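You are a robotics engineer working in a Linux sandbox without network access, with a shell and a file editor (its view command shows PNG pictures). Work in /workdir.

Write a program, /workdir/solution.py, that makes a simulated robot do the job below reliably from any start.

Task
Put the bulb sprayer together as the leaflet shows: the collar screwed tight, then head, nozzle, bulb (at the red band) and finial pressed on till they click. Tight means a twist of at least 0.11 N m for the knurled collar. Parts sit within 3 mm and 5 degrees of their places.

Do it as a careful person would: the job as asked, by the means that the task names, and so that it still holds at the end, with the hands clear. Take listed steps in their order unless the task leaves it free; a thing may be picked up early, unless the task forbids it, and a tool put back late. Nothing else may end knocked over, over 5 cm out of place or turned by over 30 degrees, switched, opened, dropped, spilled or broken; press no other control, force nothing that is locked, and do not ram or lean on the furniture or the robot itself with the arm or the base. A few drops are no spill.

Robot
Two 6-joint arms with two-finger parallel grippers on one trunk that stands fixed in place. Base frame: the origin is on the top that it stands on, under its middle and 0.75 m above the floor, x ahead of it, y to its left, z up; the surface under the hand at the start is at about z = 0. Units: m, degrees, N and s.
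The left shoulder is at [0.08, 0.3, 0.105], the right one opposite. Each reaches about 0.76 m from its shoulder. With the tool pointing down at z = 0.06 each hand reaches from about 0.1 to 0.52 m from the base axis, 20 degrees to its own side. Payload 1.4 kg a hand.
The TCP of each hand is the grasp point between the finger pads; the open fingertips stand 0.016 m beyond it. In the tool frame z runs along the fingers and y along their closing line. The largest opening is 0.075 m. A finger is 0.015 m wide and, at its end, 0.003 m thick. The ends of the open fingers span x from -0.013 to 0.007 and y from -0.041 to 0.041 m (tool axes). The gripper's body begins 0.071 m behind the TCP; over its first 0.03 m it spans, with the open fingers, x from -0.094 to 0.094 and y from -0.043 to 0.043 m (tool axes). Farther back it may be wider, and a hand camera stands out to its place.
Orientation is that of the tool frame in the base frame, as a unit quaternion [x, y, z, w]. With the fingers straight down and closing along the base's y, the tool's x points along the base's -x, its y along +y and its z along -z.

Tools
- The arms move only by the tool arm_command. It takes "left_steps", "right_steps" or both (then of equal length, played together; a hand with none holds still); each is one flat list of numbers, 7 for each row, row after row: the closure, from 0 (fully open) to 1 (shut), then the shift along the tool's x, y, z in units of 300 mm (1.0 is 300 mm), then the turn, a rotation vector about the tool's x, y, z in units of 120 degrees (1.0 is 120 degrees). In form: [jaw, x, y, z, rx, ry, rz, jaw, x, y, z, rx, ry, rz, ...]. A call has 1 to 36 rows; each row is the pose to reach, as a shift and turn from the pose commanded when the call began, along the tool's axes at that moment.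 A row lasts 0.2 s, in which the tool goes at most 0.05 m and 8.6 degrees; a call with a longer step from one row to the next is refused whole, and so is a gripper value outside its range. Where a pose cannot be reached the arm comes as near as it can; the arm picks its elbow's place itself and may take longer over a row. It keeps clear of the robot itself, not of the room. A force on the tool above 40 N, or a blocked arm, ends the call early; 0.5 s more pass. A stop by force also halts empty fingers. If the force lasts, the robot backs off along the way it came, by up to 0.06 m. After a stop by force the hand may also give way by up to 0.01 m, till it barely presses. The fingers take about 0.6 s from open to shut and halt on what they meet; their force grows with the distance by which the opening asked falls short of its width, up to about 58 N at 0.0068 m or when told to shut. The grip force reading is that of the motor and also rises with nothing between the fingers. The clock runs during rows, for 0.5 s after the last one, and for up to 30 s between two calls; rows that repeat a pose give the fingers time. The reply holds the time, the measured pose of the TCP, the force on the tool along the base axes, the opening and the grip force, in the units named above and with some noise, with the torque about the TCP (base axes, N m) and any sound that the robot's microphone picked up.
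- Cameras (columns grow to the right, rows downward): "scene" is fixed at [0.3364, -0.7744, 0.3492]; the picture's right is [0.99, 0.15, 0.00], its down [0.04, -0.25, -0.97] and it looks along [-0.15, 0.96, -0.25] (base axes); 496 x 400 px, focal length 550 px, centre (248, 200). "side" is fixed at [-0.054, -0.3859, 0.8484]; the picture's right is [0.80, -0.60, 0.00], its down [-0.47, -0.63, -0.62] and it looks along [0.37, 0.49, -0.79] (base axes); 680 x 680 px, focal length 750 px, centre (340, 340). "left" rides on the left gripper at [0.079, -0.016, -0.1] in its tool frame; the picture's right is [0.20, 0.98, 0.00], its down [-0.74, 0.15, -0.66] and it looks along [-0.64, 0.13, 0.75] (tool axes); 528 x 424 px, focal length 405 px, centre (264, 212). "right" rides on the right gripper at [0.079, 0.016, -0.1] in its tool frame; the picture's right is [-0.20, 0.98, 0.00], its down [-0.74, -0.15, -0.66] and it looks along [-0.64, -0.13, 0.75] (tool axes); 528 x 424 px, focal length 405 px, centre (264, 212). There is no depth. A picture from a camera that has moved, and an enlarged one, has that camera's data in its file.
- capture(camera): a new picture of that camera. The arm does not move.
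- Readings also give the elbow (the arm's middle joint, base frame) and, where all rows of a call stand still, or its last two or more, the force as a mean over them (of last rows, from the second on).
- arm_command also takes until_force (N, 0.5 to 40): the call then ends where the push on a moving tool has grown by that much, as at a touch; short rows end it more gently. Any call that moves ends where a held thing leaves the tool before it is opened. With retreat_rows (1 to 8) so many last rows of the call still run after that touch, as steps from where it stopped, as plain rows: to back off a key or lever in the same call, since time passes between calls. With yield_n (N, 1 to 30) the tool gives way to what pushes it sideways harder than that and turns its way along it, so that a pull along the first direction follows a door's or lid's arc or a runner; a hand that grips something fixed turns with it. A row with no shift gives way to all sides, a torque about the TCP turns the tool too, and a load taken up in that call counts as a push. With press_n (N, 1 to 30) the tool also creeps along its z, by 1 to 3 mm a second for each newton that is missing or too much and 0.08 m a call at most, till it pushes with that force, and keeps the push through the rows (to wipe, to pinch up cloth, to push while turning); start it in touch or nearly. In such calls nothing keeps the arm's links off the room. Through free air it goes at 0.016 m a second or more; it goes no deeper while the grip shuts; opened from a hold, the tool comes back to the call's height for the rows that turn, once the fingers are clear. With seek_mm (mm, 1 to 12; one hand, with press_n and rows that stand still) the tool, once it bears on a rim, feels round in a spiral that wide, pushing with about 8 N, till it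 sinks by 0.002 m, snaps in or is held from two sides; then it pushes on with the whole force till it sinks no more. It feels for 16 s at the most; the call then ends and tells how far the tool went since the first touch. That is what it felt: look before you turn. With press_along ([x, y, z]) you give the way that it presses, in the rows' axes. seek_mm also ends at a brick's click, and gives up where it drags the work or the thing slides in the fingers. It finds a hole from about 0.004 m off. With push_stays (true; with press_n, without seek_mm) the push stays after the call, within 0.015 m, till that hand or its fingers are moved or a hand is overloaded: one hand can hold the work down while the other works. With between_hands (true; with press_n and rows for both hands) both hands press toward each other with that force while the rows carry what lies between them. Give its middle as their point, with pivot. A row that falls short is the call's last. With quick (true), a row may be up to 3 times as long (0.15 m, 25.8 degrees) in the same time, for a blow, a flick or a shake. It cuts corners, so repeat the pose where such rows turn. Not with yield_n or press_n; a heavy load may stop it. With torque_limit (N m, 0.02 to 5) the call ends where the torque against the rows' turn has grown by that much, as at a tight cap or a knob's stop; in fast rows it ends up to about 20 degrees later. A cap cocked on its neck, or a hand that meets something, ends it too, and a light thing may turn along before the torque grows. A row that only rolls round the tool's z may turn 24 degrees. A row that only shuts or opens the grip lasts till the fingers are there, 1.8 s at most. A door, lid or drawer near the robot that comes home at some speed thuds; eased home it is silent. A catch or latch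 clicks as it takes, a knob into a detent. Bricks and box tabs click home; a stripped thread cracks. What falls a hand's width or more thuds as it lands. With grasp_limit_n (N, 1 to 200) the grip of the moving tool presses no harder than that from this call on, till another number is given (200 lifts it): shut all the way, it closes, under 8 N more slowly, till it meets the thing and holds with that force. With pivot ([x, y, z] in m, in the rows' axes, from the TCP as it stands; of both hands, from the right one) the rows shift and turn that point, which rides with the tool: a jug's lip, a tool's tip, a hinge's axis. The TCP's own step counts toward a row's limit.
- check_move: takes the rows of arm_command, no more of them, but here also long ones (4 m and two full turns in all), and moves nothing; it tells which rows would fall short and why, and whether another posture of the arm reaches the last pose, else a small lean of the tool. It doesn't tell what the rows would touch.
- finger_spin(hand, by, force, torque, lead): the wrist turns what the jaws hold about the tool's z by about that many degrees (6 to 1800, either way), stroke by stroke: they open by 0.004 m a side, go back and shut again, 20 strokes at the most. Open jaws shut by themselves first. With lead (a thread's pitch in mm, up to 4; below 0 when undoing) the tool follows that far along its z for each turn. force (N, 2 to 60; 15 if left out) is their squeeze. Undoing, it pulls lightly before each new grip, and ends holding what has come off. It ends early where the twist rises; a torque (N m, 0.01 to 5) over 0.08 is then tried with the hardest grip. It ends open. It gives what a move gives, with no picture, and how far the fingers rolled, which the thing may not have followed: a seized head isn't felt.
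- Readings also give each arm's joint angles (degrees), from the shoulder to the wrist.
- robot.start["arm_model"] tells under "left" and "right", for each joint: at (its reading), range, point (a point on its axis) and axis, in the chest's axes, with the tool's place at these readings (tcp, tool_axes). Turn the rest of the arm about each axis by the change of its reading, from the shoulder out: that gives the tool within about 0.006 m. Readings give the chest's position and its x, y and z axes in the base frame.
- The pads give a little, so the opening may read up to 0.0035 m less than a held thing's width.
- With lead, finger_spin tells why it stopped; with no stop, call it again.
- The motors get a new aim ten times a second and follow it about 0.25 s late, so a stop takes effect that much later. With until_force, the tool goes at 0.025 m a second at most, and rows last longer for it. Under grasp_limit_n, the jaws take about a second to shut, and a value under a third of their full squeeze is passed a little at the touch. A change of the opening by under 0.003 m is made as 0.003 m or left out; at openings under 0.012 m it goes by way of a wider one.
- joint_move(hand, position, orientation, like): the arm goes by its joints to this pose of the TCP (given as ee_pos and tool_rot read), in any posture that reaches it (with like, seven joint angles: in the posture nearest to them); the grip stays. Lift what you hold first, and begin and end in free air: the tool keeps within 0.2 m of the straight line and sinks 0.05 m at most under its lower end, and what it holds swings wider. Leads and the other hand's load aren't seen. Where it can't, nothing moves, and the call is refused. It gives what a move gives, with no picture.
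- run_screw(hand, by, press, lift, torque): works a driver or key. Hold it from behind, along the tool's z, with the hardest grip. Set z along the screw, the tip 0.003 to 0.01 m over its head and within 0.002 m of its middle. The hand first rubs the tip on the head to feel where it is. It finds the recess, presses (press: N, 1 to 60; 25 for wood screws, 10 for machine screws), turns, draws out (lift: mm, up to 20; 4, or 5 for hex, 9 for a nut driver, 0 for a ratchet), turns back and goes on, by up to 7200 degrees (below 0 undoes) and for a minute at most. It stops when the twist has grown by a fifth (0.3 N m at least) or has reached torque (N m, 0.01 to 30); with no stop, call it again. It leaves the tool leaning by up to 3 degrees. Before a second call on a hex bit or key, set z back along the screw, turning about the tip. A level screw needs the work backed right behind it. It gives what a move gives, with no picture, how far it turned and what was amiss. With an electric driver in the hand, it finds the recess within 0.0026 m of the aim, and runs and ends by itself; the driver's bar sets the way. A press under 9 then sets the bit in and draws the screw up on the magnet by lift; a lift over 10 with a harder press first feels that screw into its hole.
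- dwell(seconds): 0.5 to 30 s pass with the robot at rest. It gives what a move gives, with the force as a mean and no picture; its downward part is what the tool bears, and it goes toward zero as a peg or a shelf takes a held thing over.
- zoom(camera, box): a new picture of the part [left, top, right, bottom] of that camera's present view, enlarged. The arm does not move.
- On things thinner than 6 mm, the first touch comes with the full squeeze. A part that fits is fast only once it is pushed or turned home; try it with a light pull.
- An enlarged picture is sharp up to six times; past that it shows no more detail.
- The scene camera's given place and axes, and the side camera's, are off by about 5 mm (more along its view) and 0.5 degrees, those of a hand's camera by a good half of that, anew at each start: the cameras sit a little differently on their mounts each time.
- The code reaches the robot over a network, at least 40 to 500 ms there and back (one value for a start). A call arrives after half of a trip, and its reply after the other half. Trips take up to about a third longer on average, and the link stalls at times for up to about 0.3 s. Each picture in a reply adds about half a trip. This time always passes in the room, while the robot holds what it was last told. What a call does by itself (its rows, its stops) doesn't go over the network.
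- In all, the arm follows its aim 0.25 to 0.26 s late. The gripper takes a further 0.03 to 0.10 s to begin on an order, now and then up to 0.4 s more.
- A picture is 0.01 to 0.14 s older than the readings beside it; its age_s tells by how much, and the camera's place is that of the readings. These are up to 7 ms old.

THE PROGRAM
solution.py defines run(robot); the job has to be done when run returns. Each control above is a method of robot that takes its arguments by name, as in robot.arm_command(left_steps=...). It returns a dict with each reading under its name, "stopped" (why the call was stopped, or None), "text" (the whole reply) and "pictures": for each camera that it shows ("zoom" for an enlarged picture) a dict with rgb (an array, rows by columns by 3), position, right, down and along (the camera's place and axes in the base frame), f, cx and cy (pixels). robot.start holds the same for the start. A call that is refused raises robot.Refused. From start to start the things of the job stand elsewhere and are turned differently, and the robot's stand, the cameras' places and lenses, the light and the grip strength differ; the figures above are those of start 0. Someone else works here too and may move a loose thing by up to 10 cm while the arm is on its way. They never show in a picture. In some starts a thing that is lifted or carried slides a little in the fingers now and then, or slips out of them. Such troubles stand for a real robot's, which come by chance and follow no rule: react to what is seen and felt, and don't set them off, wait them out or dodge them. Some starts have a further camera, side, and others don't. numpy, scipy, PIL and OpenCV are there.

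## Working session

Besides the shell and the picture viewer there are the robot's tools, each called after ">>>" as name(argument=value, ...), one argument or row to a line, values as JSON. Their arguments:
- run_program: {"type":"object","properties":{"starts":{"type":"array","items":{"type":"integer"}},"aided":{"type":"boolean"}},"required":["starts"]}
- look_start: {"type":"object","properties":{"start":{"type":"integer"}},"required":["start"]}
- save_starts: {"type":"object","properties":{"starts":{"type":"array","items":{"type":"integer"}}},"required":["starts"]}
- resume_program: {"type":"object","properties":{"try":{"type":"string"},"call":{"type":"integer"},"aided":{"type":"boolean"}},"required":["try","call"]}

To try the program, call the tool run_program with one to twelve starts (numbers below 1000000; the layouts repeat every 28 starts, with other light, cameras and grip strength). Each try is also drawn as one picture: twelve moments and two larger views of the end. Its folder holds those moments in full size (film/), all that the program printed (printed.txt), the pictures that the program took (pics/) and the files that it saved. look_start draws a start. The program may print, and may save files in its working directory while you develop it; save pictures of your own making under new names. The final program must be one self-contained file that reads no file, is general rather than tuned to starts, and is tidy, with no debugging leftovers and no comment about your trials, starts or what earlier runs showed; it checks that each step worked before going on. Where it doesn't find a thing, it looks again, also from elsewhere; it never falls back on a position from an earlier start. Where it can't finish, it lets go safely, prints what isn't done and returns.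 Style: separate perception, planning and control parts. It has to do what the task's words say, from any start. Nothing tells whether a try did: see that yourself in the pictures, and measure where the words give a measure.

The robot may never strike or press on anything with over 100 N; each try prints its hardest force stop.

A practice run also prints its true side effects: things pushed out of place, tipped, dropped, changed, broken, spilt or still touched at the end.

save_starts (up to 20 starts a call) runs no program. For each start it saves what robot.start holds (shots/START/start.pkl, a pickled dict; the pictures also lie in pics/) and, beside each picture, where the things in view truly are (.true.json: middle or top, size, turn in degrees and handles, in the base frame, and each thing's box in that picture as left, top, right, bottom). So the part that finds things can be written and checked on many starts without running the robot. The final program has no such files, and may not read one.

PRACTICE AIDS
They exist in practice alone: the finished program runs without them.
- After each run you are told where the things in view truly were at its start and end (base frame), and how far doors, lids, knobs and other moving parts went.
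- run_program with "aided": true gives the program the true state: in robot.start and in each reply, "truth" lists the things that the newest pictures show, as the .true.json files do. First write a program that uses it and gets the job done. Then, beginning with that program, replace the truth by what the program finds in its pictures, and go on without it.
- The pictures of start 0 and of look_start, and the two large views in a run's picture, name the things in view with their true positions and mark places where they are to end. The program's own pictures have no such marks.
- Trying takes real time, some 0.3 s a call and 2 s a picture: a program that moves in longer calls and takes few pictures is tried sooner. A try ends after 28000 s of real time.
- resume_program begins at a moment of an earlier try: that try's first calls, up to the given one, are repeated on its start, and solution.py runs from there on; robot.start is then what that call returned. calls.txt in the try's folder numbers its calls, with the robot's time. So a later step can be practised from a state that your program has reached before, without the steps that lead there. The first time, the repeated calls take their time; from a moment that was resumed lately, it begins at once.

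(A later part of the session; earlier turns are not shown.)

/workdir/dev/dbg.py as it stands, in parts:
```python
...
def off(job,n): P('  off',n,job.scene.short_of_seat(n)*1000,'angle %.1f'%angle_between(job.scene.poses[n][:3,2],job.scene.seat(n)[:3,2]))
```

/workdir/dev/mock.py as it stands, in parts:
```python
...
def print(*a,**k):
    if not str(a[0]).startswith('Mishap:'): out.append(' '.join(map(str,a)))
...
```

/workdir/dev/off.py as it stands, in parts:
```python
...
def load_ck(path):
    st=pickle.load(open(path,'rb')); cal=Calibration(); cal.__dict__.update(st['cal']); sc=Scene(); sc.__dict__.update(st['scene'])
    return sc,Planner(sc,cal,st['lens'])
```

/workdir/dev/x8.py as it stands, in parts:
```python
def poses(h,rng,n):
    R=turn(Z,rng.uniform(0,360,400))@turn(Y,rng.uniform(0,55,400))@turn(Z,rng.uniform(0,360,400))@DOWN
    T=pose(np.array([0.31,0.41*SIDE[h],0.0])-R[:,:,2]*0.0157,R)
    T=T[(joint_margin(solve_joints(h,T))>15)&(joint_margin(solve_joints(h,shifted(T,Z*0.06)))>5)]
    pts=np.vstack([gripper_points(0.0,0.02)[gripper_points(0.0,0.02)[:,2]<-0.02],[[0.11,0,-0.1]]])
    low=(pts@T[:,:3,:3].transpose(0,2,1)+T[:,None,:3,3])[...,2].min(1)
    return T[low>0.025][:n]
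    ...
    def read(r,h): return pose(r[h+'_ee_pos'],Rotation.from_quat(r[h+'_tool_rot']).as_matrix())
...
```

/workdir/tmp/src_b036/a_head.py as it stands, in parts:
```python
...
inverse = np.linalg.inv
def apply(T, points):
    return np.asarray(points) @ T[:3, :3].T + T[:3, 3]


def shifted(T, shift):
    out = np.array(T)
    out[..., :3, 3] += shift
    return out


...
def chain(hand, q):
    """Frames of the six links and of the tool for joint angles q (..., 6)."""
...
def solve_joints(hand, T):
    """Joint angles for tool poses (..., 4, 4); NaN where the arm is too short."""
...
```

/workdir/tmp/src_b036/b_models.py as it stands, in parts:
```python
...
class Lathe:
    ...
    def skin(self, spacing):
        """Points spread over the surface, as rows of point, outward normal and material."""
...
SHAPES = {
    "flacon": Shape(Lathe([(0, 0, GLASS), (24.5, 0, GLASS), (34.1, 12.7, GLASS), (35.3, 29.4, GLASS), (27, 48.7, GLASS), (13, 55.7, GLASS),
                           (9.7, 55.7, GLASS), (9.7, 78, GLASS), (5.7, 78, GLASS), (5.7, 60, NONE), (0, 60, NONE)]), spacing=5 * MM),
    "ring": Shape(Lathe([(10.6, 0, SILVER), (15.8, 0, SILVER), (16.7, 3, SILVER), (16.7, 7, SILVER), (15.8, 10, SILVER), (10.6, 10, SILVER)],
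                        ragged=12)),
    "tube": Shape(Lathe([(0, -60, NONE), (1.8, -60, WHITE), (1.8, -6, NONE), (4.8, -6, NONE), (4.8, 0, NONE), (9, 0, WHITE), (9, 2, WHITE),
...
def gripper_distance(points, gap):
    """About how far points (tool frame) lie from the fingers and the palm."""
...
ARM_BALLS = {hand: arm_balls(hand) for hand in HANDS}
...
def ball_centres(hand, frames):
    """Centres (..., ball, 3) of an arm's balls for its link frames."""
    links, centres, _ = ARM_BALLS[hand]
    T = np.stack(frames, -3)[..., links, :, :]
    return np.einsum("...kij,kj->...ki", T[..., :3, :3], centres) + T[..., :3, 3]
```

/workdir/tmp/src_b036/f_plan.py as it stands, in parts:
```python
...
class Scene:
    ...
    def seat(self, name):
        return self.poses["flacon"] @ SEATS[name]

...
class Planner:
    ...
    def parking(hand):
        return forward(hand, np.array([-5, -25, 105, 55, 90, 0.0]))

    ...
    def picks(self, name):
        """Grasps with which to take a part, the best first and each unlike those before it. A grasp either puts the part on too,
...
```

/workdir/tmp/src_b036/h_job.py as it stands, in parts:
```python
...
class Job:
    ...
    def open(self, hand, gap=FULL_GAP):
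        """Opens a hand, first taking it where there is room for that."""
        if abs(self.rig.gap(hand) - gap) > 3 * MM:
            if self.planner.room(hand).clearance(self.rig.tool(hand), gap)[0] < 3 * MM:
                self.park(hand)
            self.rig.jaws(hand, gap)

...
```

View /workdir/tmp/a.png

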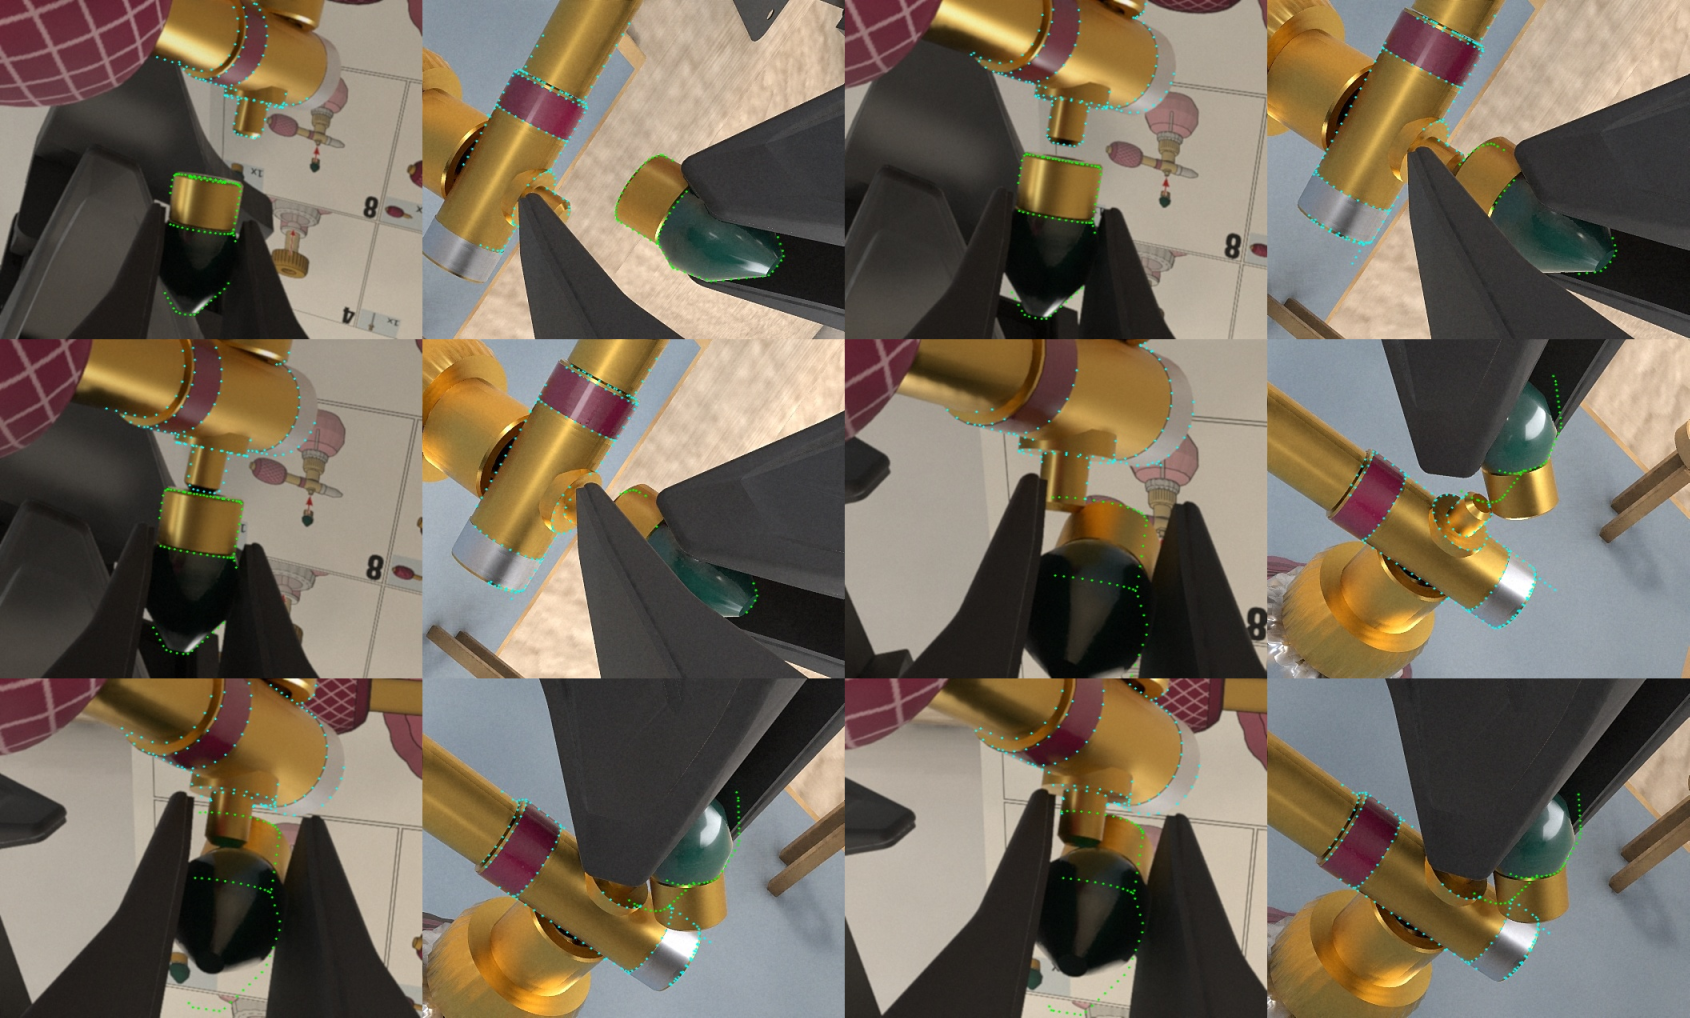

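```bash
cd /workdir; sed -n 190,244p src/b_models.py; cat > tmp/q1.py <<'EOF'
exec(open('dev/off.py').read())
sc,pl=load_ck('runs/037_start82/ck_fitbulb.pkl')
sc.hands['right']=(pl.parking('right'),0.075)
p=next(pl.picks('finial')); T=sc.poses['finial']@p.grasp; print(p.hand,T,solve_joints('left',T)); print('flacon',sc.poses['flacon'][:3,3])
noz=apply(sc.seat('nozzle'),SHAPES['nozzle'].skin[:,:3])
for dz in (0.04,0.025,0.005,0):
    t=shifted(T,Z*dz); fr=chain('left',solve_joints('left',t)); C=ball_centres('left',fr); links,_,r=ARM_BALLS['left']
    d=cdist(C,noz)-r[:,None]; k=np.unravel_index(d.argmin(),d.shape)
    print(dz,'ball',k[0],links[k[0]],d.min(),C[k[0]],noz[k[1]],'grip',gripper_distance(apply(inverse(t),noz),0.029).min(),apply(inverse(t),noz.mean(0)),[apply(inverse(f),noz.mean(0)) for f in fr[2:5]])
EOF
timeout 100 python3 tmp/q1.py; grep -n -B14 -A22 "^MISHAP #87" runs/037_start78/log.txt | cut -c1-330
```

```text
TRAVEL = {"ring": 22.3 * MM, "tube": 60 * MM, "collar": 30.8 * MM, "head": 14.8 * MM, "nozzle": PIN_LENGTH, "bulb": PIN_LENGTH, "finial": 6.7 * MM}

# One finger's outline as its camera sees it (mm, tool axes; y counts from the pad outward).
FINGER_OUTLINE = np.array([[7, 23.7, -51], [7, 7.6, -11.8], [7, 2.7, 15], [7, 1.5, 15.5], [7, 0.1, 15.6], [-4.5, 0.2, 15.5],
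                           [-16.3, 0.2, 2], [-38.5, 1, -25], [-74.4, 5.3, -41]]) * MM
FINGER_FRONT, FINGER_TIP, FINGER_ROOT, FULL_GAP = 7 * MM, 15.7 * MM, -0.071, 0.075
FINGER_BACK = np.array([[-100, -76, -40, -17, -5], [-46, -41, -25, 2, 15.7]]) * MM
FINGER_THICKNESS = np.array([[-52, -11.8, 15.7], [24, 7.6, 2.7]]) * MM
PALM = np.array([[-100, -48, -85], [10, 48, -55]]) * MM


def gripper_distance(points, gap):
    """About how far points (tool frame) lie from the fingers and the palm."""
    x, y, z = points[..., 0], np.abs(points[..., 1]) - gap / 2, points[..., 2]
    below = (z - np.interp(x, *FINGER_BACK)) * np.where(x < FINGER_BACK[0, -1], 0.66, 1)
    beyond = np.stack([np.maximum(x - FINGER_FRONT, FINGER_BACK[0, 0] - x), np.maximum(-y, y - np.interp(z, *FINGER_THICKNESS)),
                       np.maximum(below, FINGER_ROOT - z)], -1)
    return np.minimum(norm(np.maximum(beyond, 0)) + np.minimum(beyond.max(-1), 0), box_distance(points, *PALM))


@functools.lru_cache(maxsize=64)
def gripper_points(gap, spacing):
    """Points on the fingers and the palm (tool frame)."""
    rows = []
    for z in np.unique(np.r_[FINGER_BACK[1], np.arange(FINGER_BACK[1, 0], FINGER_TIP, spacing)]):
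        back = np.interp(z, *FINGER_BACK[::-1])
        for x in np.linspace(back, FINGER_FRONT, 2 + int((FINGER_FRONT - back) / spacing)):
            rows += [(x, side * (gap / 2 + y), z) for side in (1, -1) for y in (0, np.interp(z, *FINGER_THICKNESS))]
    return np.vstack([rows, box_points(*PALM, 2 * spacing)])


def arm_balls(hand):
    """Balls that cover an arm behind its palm: the link that carries each, and its centre and radius."""
    rods = [(0, (0, 0, -70), (0, 0, -70), 44, 1), (0, (10, 0, -10), (10, 0, -10), 52, 1), (1, (0, 0, 60), (0, 0, 264), 43, 5),
            (2, (5, 0, 25), (5, 0, 25), 55, 1), (2, (70, 0, 60), (245, 0, 60), 37, 5),
            (3, (0, 0, -74), (60, 0, -74), 38, 2), (3, (45, 0, -25), (45, 0, -25), 36, 1), (6, (-44, 0, -135), (-44, 0, -100), 38, 2),
            (6, (0, 0, -108), (60, -12 * SIDE[hand], -108), 14, 4), (6, (86, -16 * SIDE[hand], -104), (86, -16 * SIDE[hand], -104), 23, 1)]
    rows = np.vstack([np.column_stack([np.full(count, link), np.linspace(a, b, count) * MM, np.full(count, radius * MM)])
                      for link, a, b, radius, count in rods])
    return rows[:, 0].astype(int), rows[:, 1:4], rows[:, 4]


ARM_BALLS = {hand: arm_balls(hand) for hand in HANDS}
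# What the robot's own guard keeps free round each of those balls, against the other arm.
ARM_MARGINS = np.array([0, 14, 14, 20, 0, 0, 0])[ARM_BALLS["left"][0]] * MM
MAST = np.array([[0, 0, 0.02, 0.06], [-0.01, 0, 0.08, 0.05], [-0.03, 0, 0.14, 0.04], [-0.055, 0, 0.2, 0.04]])


def ball_centres(hand, frames):
    """Centres (..., ball, 3) of an arm's balls for its link frames."""
    links, centres, _ = ARM_BALLS[hand]
    T = np.stack(frames, -3)[..., links, :, :]
    return np.einsum("...kij,kj->...ki", T[..., :3, :3], centres) + T[..., :3, 3]


left [[ 0.2817  0.9409  0.1882  0.2822]
 [ 0.7797 -0.3387  0.5266  0.2315]
 [ 0.5592 -0.0016 -0.829   0.0283]
 [ 0.      0.      0.      1.    ]] [ 46.8311  13.1152 127.0984  56.9025 119.8356 -58.4055]
flacon [0.2254 0.0151 0.009 ]
0.04 ball 14 3 0.024238833401952584 [0.2778 0.0678 0.1639] [0.2645 0.0284 0.1176] grip 0.07204856039144306 [-0.1454  0.0427 -0.1537] [array([ 0.3736, -0.0493, -0.0113]), array([ 0.0895, -0.0493, -0.1167]), array([ 0.0895, -0.064 , -0.0125])]
0.025 ball 14 3 0.01391980695405718 [0.2778 0.0678 0.1489] [0.2671 0.0285 0.1167] grip 0.07938329109860233 [-0.137   0.0427 -0.1661] [array([ 0.3673, -0.0493,  0.0076]), array([ 0.0851, -0.0493, -0.1023]), array([ 0.0851, -0.0568, -0.0001])]
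0.005 ball 14 3 0.00421369623618674 [0.2778 0.0678 0.1289] [0.2667 0.0296 0.1146] grip 0.09210133571525152 [-0.1258  0.0426 -0.1827] [array([ 0.3562, -0.0493,  0.0312]), array([ 0.0792, -0.0493, -0.0832]), array([ 0.0792, -0.0473,  0.0165])]
0 ball 14 3 0.002799308555655196 [0.2778 0.0678 0.1239] [0.2667 0.0296 0.1146] grip 0.09564336897074129 [-0.123   0.0426 -0.1869] [array([ 0.3529, -0.0493,  0.0367]), array([ 0.0777, -0.0493, -0.0784]), array([ 0.0777, -0.045 ,  0.0207])]
27-== checkpoint survey call 59 real 109s
28-   cpu 8
29-take flacon left lean -10 LAY #59
30-   #61 check every row is in reach
31-  fit019 flacon d[0.8 0.7 0.2] a0.3 s0.57 c0.81; views
32-  steer 0.5/4.0 0.3/2.5 0.3/-0.1
33-  shut left 18.3 #69
34-   #71 167s arm_command {'until_force': 8} l F[-3.4  4.  -2.3] T[-0.03, -0.02, 0.02] gap18.3 STOP stopped in row 1 (left hand): the force on the tool changed by as much as was asked; the c
35-   #74 check every row is in reach
36-take ring right lean 0  #74
37-  fit020 ring d[ 1.1 -0.3  1.4] a0.3 s0.78 c0.89; views
38-  steer 1.3/2.8 0.4/0.3
39-  shut right 31.9 #83
40-   #87 212s arm_command {} l F[2.  0.9 0.5] T[-0.02, 0.03, -0.04] gap75.0 STOP the left upper arm leant on something, up to 43 N | hardest press of base, trunk or arm so far: 43 N | stopped in row 19 (left hand): the arm was blocked (upper arm on something outside); the commanded pose is now the measured one
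41:MISHAP #87 the left hand stopped on its way: stopped in row 19 (left hand): the arm was blocked (upper arm on something outside); the commanded pose is now the measured one | travel:1865 < watch:2085 < present:2075 < fit:2152
42-== checkpoint mishap87 call 87 real 178s
43-   #88 213s arm_command {} r F[ 0.7  1.  -0.2] T[0.02, -0.02, 0.03] gap31.9  the left upper arm leant on something, up to 12 N | hardest press of base, trunk or arm so far: 43 N
44-   #89 217s arm_command {} r F[3.3 7.2 1.2] T[-0.09, 0.03, 0.03] gap31.9  the left upper arm leant on something, up to 12 N | hardest press of base, trunk or arm so far: 43 N
45-   #90 219s arm_command {} l F[-1.2 -1.9 -4.6] T[0.05, -0.02, 0.11] gap75.0  left hand out of reach, approached as far as the arm can: row 4 (row 4: joint 4 at its end (1 is at the shoulder); short by 0.02 m and 4.0 degrees) | the left upper arm leant on something, up to 11 N | hardest press of base, trunk or arm so far: 43 N
46-MISHAP #90 the left hand stopped on its way: out of reach | travel:1865 < watch:2085 < present:2075 < fit:2152
47-== checkpoint mishap90 call 90 real 187s
48-   #91 220s arm_command {} r F[2.6 6.6 1.5] T[-0.06, 0.01, 0.04] gap31.9  hardest press of base, trunk or arm so far: 43 N
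49-   #92 224s arm_command {} r F[2.9 4.3 0.2] T[-0.08, -0.02, 0.01] gap31.9  hardest press of base, trunk or arm so far: 43 N
50-   #93 225s arm_command {'until_force': 8} r F[-0.1  0.6  2.1] T[-0.03, 0.01, 0.03] gap31.9  hardest press of base, trunk or arm so far: 43 N
51-   #94 227s arm_command {} r F[-1.1 -2.6  1.6] T[-0.04, 0.05, 0.04] gap44.0  hardest press of base, trunk or arm so far: 43 N
52-   #95 232s arm_command {} l F[-2.6  0.  -2.3] T[0.0, 0.06, -0.07] gap75.0  hardest press of base, trunk or arm so far: 43 N
53-   #96 check every row is in reach
54-take ring right lean 0  #96
55-   #97 check every row is in reach
56-   #98 237s arm_command {} r F[ 1.9 -0.7  2. ] T[0.05, 0.03, 0.03] gap44.0  hardest press of base, trunk or arm so far: 43 N
57-   #99 238s arm_command {} r F[-0.3  0.   0. ] T[0.03, 0.07, 0.01] gap75.0  hardest press of base, trunk or arm so far: 43 N
58-   #100 242s arm_command {} r F[0.8 0.2 1.2] T[0.07, -0.01, 0.02] gap75.0  hardest press of base, trunk or arm so far: 43 N
59-  fit021 ring d[-0.7 -0.3  0.8] a0.2 s0.64 c0.92; views
60-   #102 243s arm_command {} r F[-0.3 -0.6  2.5] T[-0.04, 0.09, -0.02] gap45.0  hardest press of base, trunk or arm so far: 43 N
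61-   #103 245s arm_command {'until_force': 9} r F[-0.9 -1.9  1.9] T[-0.08, 0.04, -0.02] gap45.0  hardest press of base, trunk or arm so far: 43 N
62-   #104 246s arm_command {} r F[ 4.6  3.9 -0.7] T[0.0, 0.05, -0.07] gap45.0  hardest press of base, trunk or arm so far: 43 N
63-  steer 0.2/0.7
```

View /workdir/runs/037_start78/film.png

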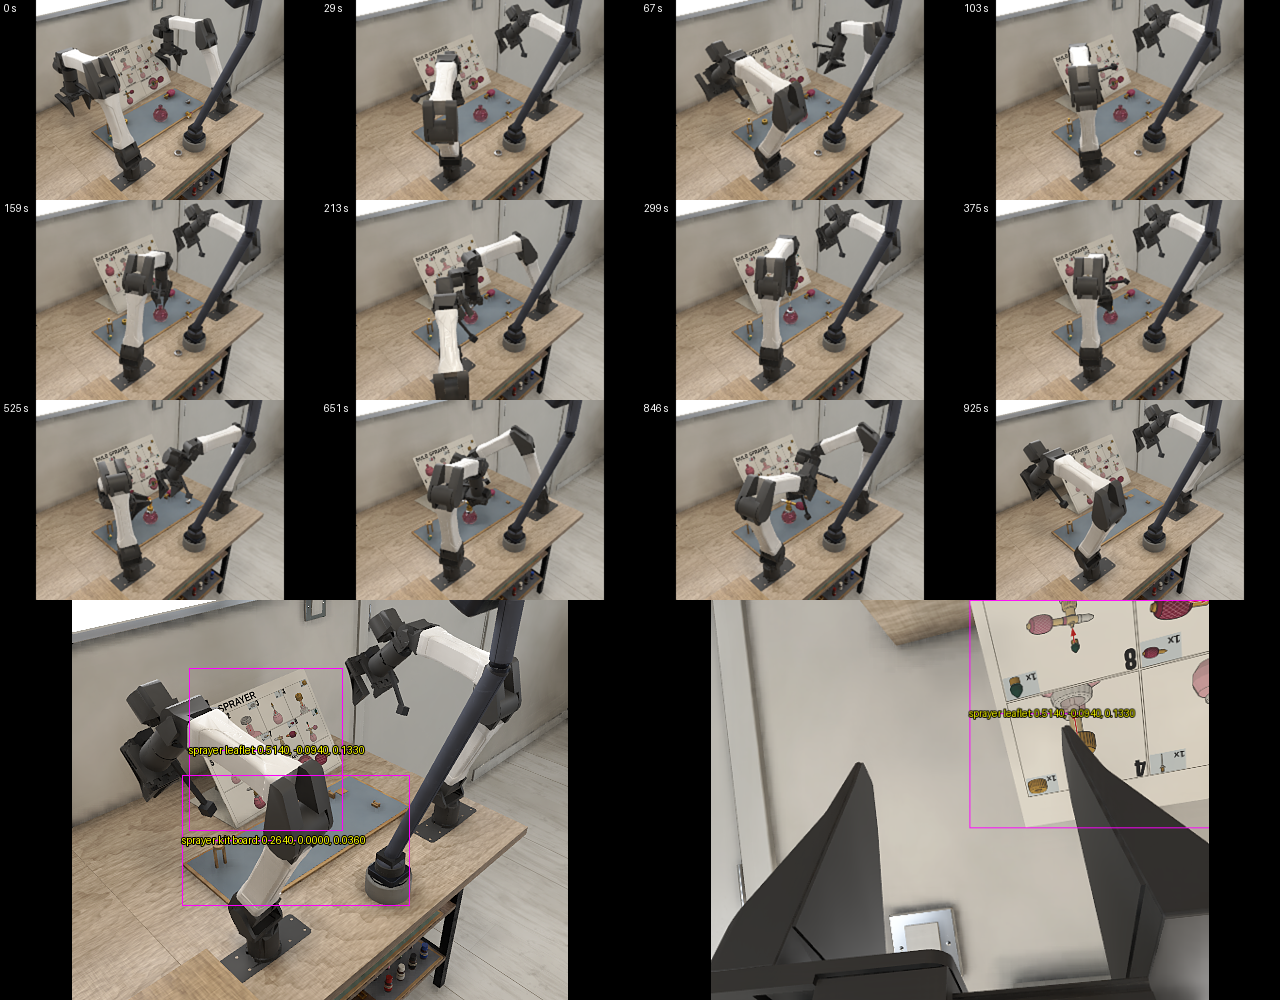

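```bash
cd /workdir; cat > tmp/q2.py <<'EOF'
exec(open('dev/off.py').read())
for f in ['runs/037_start78/ck_mishap87.pkl','runs/037_start78/ck_mishap90.pkl']+sorted(glob.glob('runs/037_start72/ck_mishap*')):
    sc,pl=load_ck(f)
    q=solve_joints('left',sc.hands['left'][0]); print(f,q,'elbow',chain('left',q)[2][:3,3],sc.hands['left'][0][:3,3])
EOF
timeout 100 python3 tmp/q2.py; grep -h "leant\|leaned\|struck\|rammed" runs/03[17]_*/log.txt | cut -c1-200 | head -20; echo; grep -B3 "^MISHAP" runs/037_start72/log.txt | cut -c1-330; grep -E "^(MISHAP|== check|take)" runs/037_start72/log.txt | grep -v mishap | cut -c1-150
```

```text
runs/037_start78/ck_mishap87.pkl [ 38.5285 -68.0813 132.0783  70.7169  80.1605  25.4028] elbow [-0.116   0.4401  0.2035] [0.115  0.1962 0.1716]
runs/037_start78/ck_mishap90.pkl [ -8.6473 -62.4494 123.5352  83.0573  53.2102 -16.0765] elbow [-0.1516  0.2678  0.2271] [0.1355 0.2207 0.1996]
runs/037_start72/ck_mishap404.pkl [ 72.5558 -30.308  142.1614  77.7173 135.4422  99.6995] elbow [0.0261 0.408  0.3329] [0.176  0.2243 0.0777]
runs/037_start72/ck_mishap409.pkl [ 70.0103 -29.6832 141.8559  77.0175 133.6474  97.3435] elbow [0.0221 0.4041 0.3344] [0.1752 0.2265 0.0751]
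runs/037_start72/ck_mishap414.pkl [ 66.718  -29.4183 141.3717  76.1704 131.0364  93.6606] elbow [0.0167 0.4007 0.335 ] [0.1735 0.2285 0.0727]
runs/037_start72/ck_mishap435.pkl [ -5.3244 -25.4337 105.6834  55.1418  89.2707   0.1968] elbow [-0.033   0.2913  0.3434] [0.3343 0.3233 0.2421]
runs/037_start72/ck_mishap54.pkl [ -7.8634  -5.3726 122.2385  58.0761  88.7952 -15.4812] elbow [0.0553 0.2994 0.3678] [0.2767 0.3383 0.0674]
   #80 172s arm_command {} l F[2.9 4.1 1.8] T[0.07, 0.09, -0.02] gap32.7  the left forearm leant on something, up to 4 N
   #81 172s arm_command {} l F[1.8 4.5 2.1] T[0.1, 0.07, -0.02] gap32.7  the left forearm leant on something, up to 5 N
   #82 174s arm_command {} l F[1.9 6.1 1.9] T[0.04, 0.06, -0.02] gap32.7  the left forearm leant on something, up to 5 N
   #93 184s arm_command {} l F[2.  4.8 1. ] T[0.07, 0.06, -0.01] gap32.7  left hand out of reach, approached as far as the arm can: row 1 (row 1: the arm would meet the other arm; short by 0.004 m and
   #94 185s arm_command {} l F[2.  5.6 2.1] T[0.03, 0.04, -0.04] gap32.7  left hand out of reach, approached as far as the arm can: row 1 (row 1: the arm would meet the other arm; short by 0.004 m and
   #95 186s arm_command {} l F[1.7 4.9 1.6] T[0.05, 0.08, -0.03] gap32.7  left hand out of reach, approached as far as the arm can: row 1 (row 1: the arm would meet the other arm; short by 0.004 m and
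   #96 187s arm_command {} l F[2.3 4.6 1.5] T[0.08, 0.08, -0.01] gap32.7  left hand out of reach, approached as far as the arm can: row 1 (row 1: the arm would meet the other arm; short by 0.004 m and
   #99 189s arm_command {} l F[1.3 4.6 2. ] T[0.03, 0.1, -0.03] gap32.7  left hand out of reach, approached as far as the arm can: row 1 (row 1: the arm would meet the other arm; short by 0.004 m and 
   #100 190s arm_command {} l F[2.  3.9 1.9] T[0.05, 0.07, -0.04] gap32.7  left hand out of reach, approached as far as the arm can: row 1 (row 1: the arm would meet the other arm; short by 0.004 m an
   #101 191s arm_command {} l F[2.8 4.1 1.8] T[0.05, 0.05, -0.04] gap32.7  left hand out of reach, approached as far as the arm can: row 1 (row 1: the arm would meet the other arm; short by 0.003 m an
   #102 192s arm_command {} l F[2.  4.  1.3] T[0.03, 0.07, -0.06] gap32.7  left hand out of reach, approached as far as the arm can: row 1 (row 1: the arm would meet the other arm; short by 0.004 m an
   #103 193s arm_command {} l F[1.7 3.3 0.8] T[0.07, 0.1, -0.01] gap32.7  left hand out of reach, approached as far as the arm can: row 1 (row 1: the arm would meet the other arm; short by 0.003 m and
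   #104 194s arm_command {} l F[1.9 4.4 1.6] T[0.04, 0.04, -0.08] gap32.7  left hand out of reach, approached as far as the arm can: row 1 (row 1: the arm would meet the other arm; short by 0.003 m an
   #105 195s arm_command {} l F[1.4 3.7 1.1] T[0.04, 0.08, -0.02] gap32.7  left hand out of reach, approached as far as the arm can: row 1 (row 1: the arm would meet the other arm; short by 0.004 m an
   #108 198s arm_command {} l F[2.6 4.  1.7] T[0.05, 0.08, -0.05] gap32.7  left hand out of reach, approached as far as the arm can: row 1 (row 1: the arm would meet the other arm; short by 0.004 m an
   #109 199s arm_command {} l F[2.2 4.6 1.6] T[0.08, 0.06, -0.02] gap32.7  left hand out of reach, approached as far as the arm can: row 1 (row 1: the arm would meet the other arm; short by 0.004 m an
   #110 200s arm_command {} l F[2.4 3.8 0.4] T[0.06, 0.09, -0.03] gap32.7  left hand out of reach, approached as far as the arm can: row 1 (row 1: the arm would meet the other arm; short by 0.004 m an
   #111 201s arm_command {} l F[2.3 3.9 1. ] T[0.06, 0.07, 0.01] gap32.7  left hand out of reach, approached as far as the arm can: row 1 (row 1: the arm would meet the other arm; short by 0.004 m and
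   #112 202s arm_command {} l F[2.  3.6 0.2] T[0.07, 0.08, -0.06] gap32.7  left hand out of reach, approached as far as the arm can: row 1 (row 1: the arm would meet the other arm; short by 0.004 m an
   #113 203s arm_command {} l F[2.6 3.4 2.4] T[0.05, 0.07, 0.0] gap32.7  left hand out of reach, approached as far as the arm can: row 1 (row 1: the arm would meet the other arm; short by 0.004 m and 

take ring left lean 85 LAY #50
   #51 check every row is in reach
  fit021 ring d[-1.8  2.4 -0.1] a1.3 s0.19 c0.66; views
MISHAP #54 the ring is not where it was | recheck:1960 < take:1990 < take:2395 < fetch:2038
--
take finial left lean 65  #401
   #402 check every row is in reach
   #404 727s arm_command {} l F[-0.6 -0.1  1.3] T[0.01, 0.07, 0.02] gap75.0  left hand out of reach, approached as far as the arm can: row 24 (row 24: the arm would meet the robot's body; short by 0.011 m and 0.0 degrees)
MISHAP #404 the left hand stopped on its way: out of reach | travel:1865 < go:1860 < take:1989 < take:2395
--
take finial left lean 110 LAY #407
   #408 check every row is in reach
   #409 738s arm_command {} l F[-0.6  1.6 -1.6] T[0.05, -0.05, -0.02] gap75.0  left hand out of reach, approached as far as the arm can: row 1 (row 1: the arm would meet the robot's body; short by 0.004 m and 3.0 degrees)
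MISHAP #409 the left hand stopped on its way: out of reach | travel:1865 < go:1860 < take:1989 < take:2395
--
take finial left lean 110 LAY #412
   #413 check every row is in reach
   #414 750s arm_command {} l F[-0.6 -1.6  0.2] T[0.0, -0.06, 0.07] gap75.0  left hand out of reach, approached as far as the arm can: row 1 (row 1: the arm would meet the robot's body; short by 0.004 m and 4.0 degrees)
MISHAP #414 the left hand stopped on its way: out of reach | travel:1865 < go:1860 < take:1989 < take:2395
--
take finial right lean 65  #431
   #432 check every row is in reach
  fit139 finial d[1.1 3.5 0. ] a1.4 s0.22 c0.24; views
MISHAP #435 the finial is not where it was | recheck:1960 < take:1990 < take:2395 < fetch:2038
== checkpoint survey call 36 real 68s
== checkpoint survey call 36 real 73s
take flacon left lean -10 LAY #36
take ring left lean 85 LAY #50
MISHAP #54 the ring is not where it was | recheck:1960 < take:1990 < take:2395 < fetch:2038
take ring left lean 0  #66
== checkpoint fitring call 138 real 269s
take tube left lean -15  #140
== checkpoint fittube call 181 real 344s
take collar left lean 0  #183
== checkpoint fitcollar call 208 real 389s
== checkpoint tightencollar call 247 real 490s
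take head right lean 100 LAY #249
take head right lean 75  #264
== checkpoint fithead call 299 real 596s
take nozzle right lean -90  #301
take flacon left lean -18  #310
== checkpoint fitnozzle call 338 real 679s
take bulb right lean 90  #349
take flacon left lean -60  #367
== checkpoint fitbulb call 399 real 811s
take finial left lean 65  #401
MISHAP #404 the left hand stopped on its way: out of reach | travel:1865 < go:1860 < take:1989 < take:2395
take finial left lean 110 LAY #407
MISHAP #409 the left hand stopped on its way: out of reach | travel:1865 < go:1860 < take:1989 < take:2395
take finial left lean 110 LAY #412
MISHAP #414 the left hand stopped on its way: out of reach | travel:1865 < go:1860 < take:1989 < take:2395
take finial left lean 110 LAY #417
take finial right lean 65  #431
MISHAP #435 the finial is not where it was | recheck:1960 < take:1990 < take:2395 < fetch:2038
take finial right lean 75  #449
== checkpoint fitfinial call 486 real 1032s
```

View /workdir/runs/037_start78/film/05_213s.png

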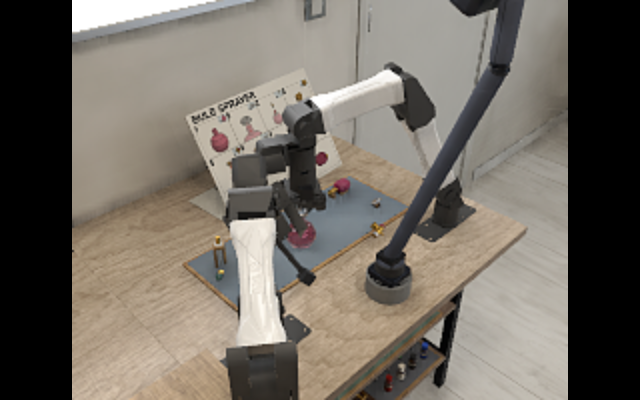

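```bash
cd /workdir; for r in runs/031_* runs/037_*; do echo "== $r"; sed -n '/checkpoint fitbulb/,$p' $r/log.txt | grep -E "^take|lined|entered|snap|push [0-9]" | sed -E 's/^ +push ([0-9.]+).*/p\1/; s/.*heard: snap.*/SNAP/; s/ off finial//; s/ +/ /g' | tr '\n' ';' | cut -c1-700; echo; done; sed -n '/checkpoint fitbulb/,$p' runs/037_start59/log.txt | cut -c1-250 | head -20
```

```text
== runs/031_start28
take finial left lean -75 #381; lined [-0.2 0.2 9.1] angle 0.4; entered [-0.5 0.6 6.3] angle 2.2;p2.6;SNAP;p1.9;

== runs/031_start30
take finial left lean -145 LAY #385;take finial left lean -145 LAY #410;take finial left lean -150 LAY #487;take finial left lean -95 LAY #519;take finial left lean -145 LAY #562;take finial left lean -145 LAY #609;

== runs/031_start34

== runs/031_start39
take finial left lean 80 LAY #322;take finial left lean -65 #335; lined [-0.4 -0.3 9.1] angle 0.4; entered [-3.1 2.8 8.4] angle 8.0; lined [-0.1 0.2 8.2] angle 1.0; entered [-1. 1.5 8. ] angle 1.5; lined [-0.3 -0.2 11.4] angle 0.7; entered [-2.5 2.6 8.4] angle 9.6;take finial right lean 65 #404;take finial left lean -70 #417; lined [ 0.1 -0.1 10.3] angle 0.6; entered [0.1 0.6 1.4] angle 0.5;p4.7;p6.0;p9.3;p7.9;SNAP;p10.8;

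== runs/031_start44
take finial left lean 65 #566;take finial left lean 65 #569;take finial left lean 65 #570;take finial left lean 65 #571;take finial left lean 65 #572;take finial left lean 65 #573;

== runs/031_start50

== runs/031_start51
take finial left lean 100 LAY #305;take finial left lean 100 LAY #330;take finial left lean 100 LAY #359;take finial left lean 100 LAY #383;take finial left lean 100 LAY #407;take finial left lean 95 LAY #430;

== runs/031_start53
take finial left lean 95 LAY #331;take finial right lean 65 #344; lined [-0.6 0.3 9.1] angle 0.5; entered [-0.1 0.6 1.7] angle 0.8;p2.4;p5.0;p8.2;p9.1;SNAP;p12.0;

== runs/037_start58
take finial left lean -150 LAY #325;take finial right lean 75 #338; lined [ 0. -0. 10.1] angle 0.4; entered [-0.4 -0.2 1.6] angle 1.0;p2.0;p4.9;p7.5;p9.2;p12.8;SNAP;p15.0;

== runs/037_start59

== runs/037_start62
take finial left lean 105 LAY #336;take finial right lean 65 #349;take finial right lean 55 #365; lined [-0.2 -0.4 9.4] angle 1.3; entered [-0.2 -0.8 5.8] angle 3.4;p3.4;p5.7;p7.3;p12.5;p13.6;p18.1;p19.0;p21.4;p22.4;p25.3;take finial right lean 55 #405; lined [-0.1 -0.1 10.6] angle 0.7; entered [-0.2 1.2 4.9] angle 3.3;p2.5;p3.6;p7.9;SNAP;p9.9;

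== runs/037_start72
take finial left lean 65 #401;take finial left lean 110 LAY #407;take finial left lean 110 LAY #412;take finial left lean 110 LAY #417;take finial right lean 65 #431;take finial right lean 75 #449; lined [-0.2 0.3 10.1] angle 0.3; entered [0. 0.3 1.1] angle 1.7;p3.2;p5.7;p9.0;p8.9;p13.8;p16.9;p18.1;p21.3;SNAP;p23.2;

== runs/037_start73
take finial left lean -75 #402; lined [0.2 0.3 9.2] angle 0.3; entered [-0. 0.4 1.5] angle 1.5;p1.0;p6.5;p4.3;p8.3;p9.8;SNAP;p11.9;

== runs/037_start78
take finial left lean -65 #382; lined [0.3 0.6 9.3] angle 1.2; entered [0.1 1.3 6.7] angle 3.6; lined [-0.2 -0.1 9.4] angle 0.3; entered [-0.4 0.4 7.7] angle 2.2;p6.0;p7.8;p7.9;p12.0;p14.9;p16.0;p20.2;p20.9;p22.5;p26.0;p28.3;p30.0;p27.5;

== runs/037_start79
take finial left lean 90 LAY #329;take finial right lean 65 #343; lined [ 0.1 -0. 8.7] angle 0.5; entered [-0. 0.1 1.1] angle 0.8;p1.5;p3.8;p6.6;p8.1;p12.7;SNAP;p15.7;

== runs/037_start82
take finial left lean -65 #380; lined [ 0.1 -0.4 9.3] angle 0.3; entered [ 0.4 -0.4 7.4] angle 3.3;p4.2;p6.4;p7.2;p11.2;p14.7;p16.0;p19.3;p21.5;p22.3;p25.6;p25.6; lined [-0.2 0.3 9.7] angle 1.3; entered [-2.3 0.7 3.2] angle 3.1;p2.6;p4.7;p9.7;p10.9;p11.6;p10.1;p12.5;p13.7;p15.9;p18.8;p21.2;p22.1;p23.9;p27.0;p30.8; lined [-2. 2.2 5.9] angle 1.4; entered [-3.5 1.2 -2.3] angle 4.9;p1.1;p4.4;p8.0;p7.8;p10.7;p12.1;p13.2;p14.8;p15.3;p17.6;p19.6;p24.5;p25.3;p28.8;p28.4;p27.6;p28.3;

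== checkpoint fitbulb call 318 real 609s
   cpu 62
   #320 check left hand would fall short: row 5, 6, 7 (row 5: the arm would meet the robot's body; short by 0.024 m and 6.0 degrees; no clear posture reaches the last pose from here; it does with the tool turned by [-11.0, 10.0, 1.0] degrees about th
   #321 check left hand would fall short: row 5, 6, 7 (row 5: the arm would meet the robot's body; short by 0.02 m and 5.0 degrees; no clear posture reaches the last pose from here; it does with the tool turned by [-10.0, 10.0, 5.0] degrees about the
   #322 check left hand would fall short: row 3, 4, 5, 6, 7 (row 3: the arm would meet the robot's body; short by 0.019 m and 8.0 degrees; no clear posture reaches the last pose from here; it does with the tool turned by [-1.0, 14.0, 5.0] degrees abo
   #323 check left hand would fall short: row 5, 6, 7 (row 5: the arm would meet the robot's body; short by 0.023 m and 5.0 degrees; no clear posture reaches the last pose from here; it does with the tool turned by [-8.0, 13.0, 1.0] degrees about the
   #324 check left hand would fall short: row 5, 6 (row 5: the arm would meet the robot's body; short by 0.014 m and 4.0 degrees; another posture of the arm reaches the last pose)
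   #325 check left hand would fall short: row 5, 6 (row 5: the arm would meet the robot's body; short by 0.015 m and 4.0 degrees; another posture of the arm reaches the last pose)
   #326 check left hand would fall short: row 5, 6, 7 (row 5: the arm would meet the robot's body; short by 0.023 m and 6.0 degrees; no clear posture reaches the last pose from here; it does with the tool turned by [-7.0, 13.0, 5.0] degrees about the
   #327 check left hand would fall short: row 3, 4, 5, 6, 7 (row 3: the arm would meet the robot's body; short by 0.017 m and 6.0 degrees; no clear posture reaches the last pose from here; it does with the tool turned by [-6.0, 14.0, 2.0] degrees abo
   #328 check left hand would fall short: row 3, 4, 5, 6, 7 (row 3: the arm would meet the robot's body; short by 0.008 m and 3.0 degrees; no clear posture reaches the last pose from here; it does with the tool turned by [-5.0, 13.0, 5.0] degrees abo
   #329 check left hand would fall short: row 5 (row 5: the arm would meet the robot's body; short by 0.008 m and 2.0 degrees; another posture of the arm reaches the last pose)
   #330 check left hand would fall short: row 5, 6, 7 (row 5: the arm would meet the robot's body; short by 0.031 m and 6.0 degrees; no clear posture reaches the last pose from here; it does with the tool turned by [7.0, 13.0, -1.0] degrees about the
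   #331 check left hand would fall short: row 5, 6, 7 (row 5: the arm would meet the robot's body; short by 0.027 m and 7.0 degrees; no clear posture reaches the last pose from here; it does with the tool turned by [-3.0, 14.0, 5.0] degrees about the
   #332 check left hand would fall short: row 5, 6, 7 (row 5: the arm would meet the robot's body; short by 0.015 m and 4.0 degrees; another posture of the arm reaches the last pose)
MISHAP #332 no way to take the finial | choose:2032 < fetch:2037 < fit:2151 < persist:2247
== checkpoint mishap332 call 332 real 629s
   #333 check left hand would fall short: row 5, 6, 7 (row 5: the arm would meet the robot's body; short by 0.024 m and 6.0 degrees; no clear posture reaches the last pose from here; it does with the tool turned by [-11.0, 10.0, 1.0] degrees about th
   #334 check left hand would fall short: row 5, 6, 7 (row 5: the arm would meet the robot's body; short by 0.02 m and 5.0 degrees; no clear posture reaches the last pose from here; it does with the tool turned by [-10.0, 10.0, 5.0] degrees about the
   #335 check left hand would fall short: row 3, 4, 5, 6, 7 (row 3: the arm would meet the robot's body; short by 0.019 m and 8.0 degrees; no clear posture reaches the last pose from here; it does with the tool turned by [-1.0, 14.0, 5.0] degrees abo
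```

```bash
cd /workdir; cat tmp/h2.py | head -30; ls runs/037_start78 | grep "pair4.*jpg" | tr '\n' ' '; python3 - <<'EOF'
import cv2,numpy as np,glob
r='runs/037_start78/'
fs=[r+f'pair{k}.jpg' for k in (417,420,437,440)]+sorted(glob.glob(r+'pair4*.jpg'))[-3:-1]
ims=[cv2.imread(f) for f in fs]; print(fs)
im=np.vstack([np.hstack(ims[i:i+2]) for i in (0,2,4)]); cv2.imwrite('tmp/a.png',cv2.resize(im,None,fx=0.8,fy=0.8,interpolation=cv2.INTER_AREA))
EOF
```

```text
exec(open('/workdir/dev/off.py').read())
def loadpair(path):
    d=pickle.load(open(path,'rb')); V=[]
    for e in d['views']:
        v=View(dict(rgb=e['rgb'],f=e['f'],cx=e['middle'][0]+0.5,cy=e['middle'][1]+0.5),e['pose'],ArmState(**e['state'])); v.grippers=e['grippers']; v.balls=e['balls']; V.append(v)
    V[0].slack=FIRM; un=lambda L:[(SHAPES[n],T) for n,T in L]
    return V,[Body(**dict(b,members=un(b['members']))) for b in d['bodies']],un(d['others']),d['hinge'],d['bodies'][0]['members'][0][0]
if __name__=='__main__':
  for run in sorted(glob.glob('/workdir/runs/031_*')):
    last=None; print(run[-7:],end=' ')
    for f in sorted(glob.glob(run+'/pair*.pkl')):
        V,B,O,H,n=loadpair(f)
        if n!=last: print('\n  ',n,end=' '); c=0
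        last=n; c+=1
        if c>4: continue
        S=[s for b in B for s in b.solids()]
        E=[copy.copy(v) for v in V]
        for e in E: e.f=e.f
        print('%d/%d/%d/%d'%tuple(len(Outline(v,b,S,60).points) for v in V for b in B),'%.2f'%(doubt(V,B,B[0].pose[:3,2])*1000),end='  ')
    print()
pair406.jpg pair410.jpg pair417.jpg pair420.jpg pair428.jpg pair433.jpg pair437.jpg pair440.jpg pair457.jpg pair463.jpg pair470.jpg pair480.jpg ['runs/037_start78/pair417.jpg', 'runs/037_start78/pair420.jpg', 'runs/037_start78/pair437.jpg', 'runs/037_start78/pair440.jpg', 'runs/037_start78/pair463.jpg', 'runs/037_start78/pair470.jpg']
```

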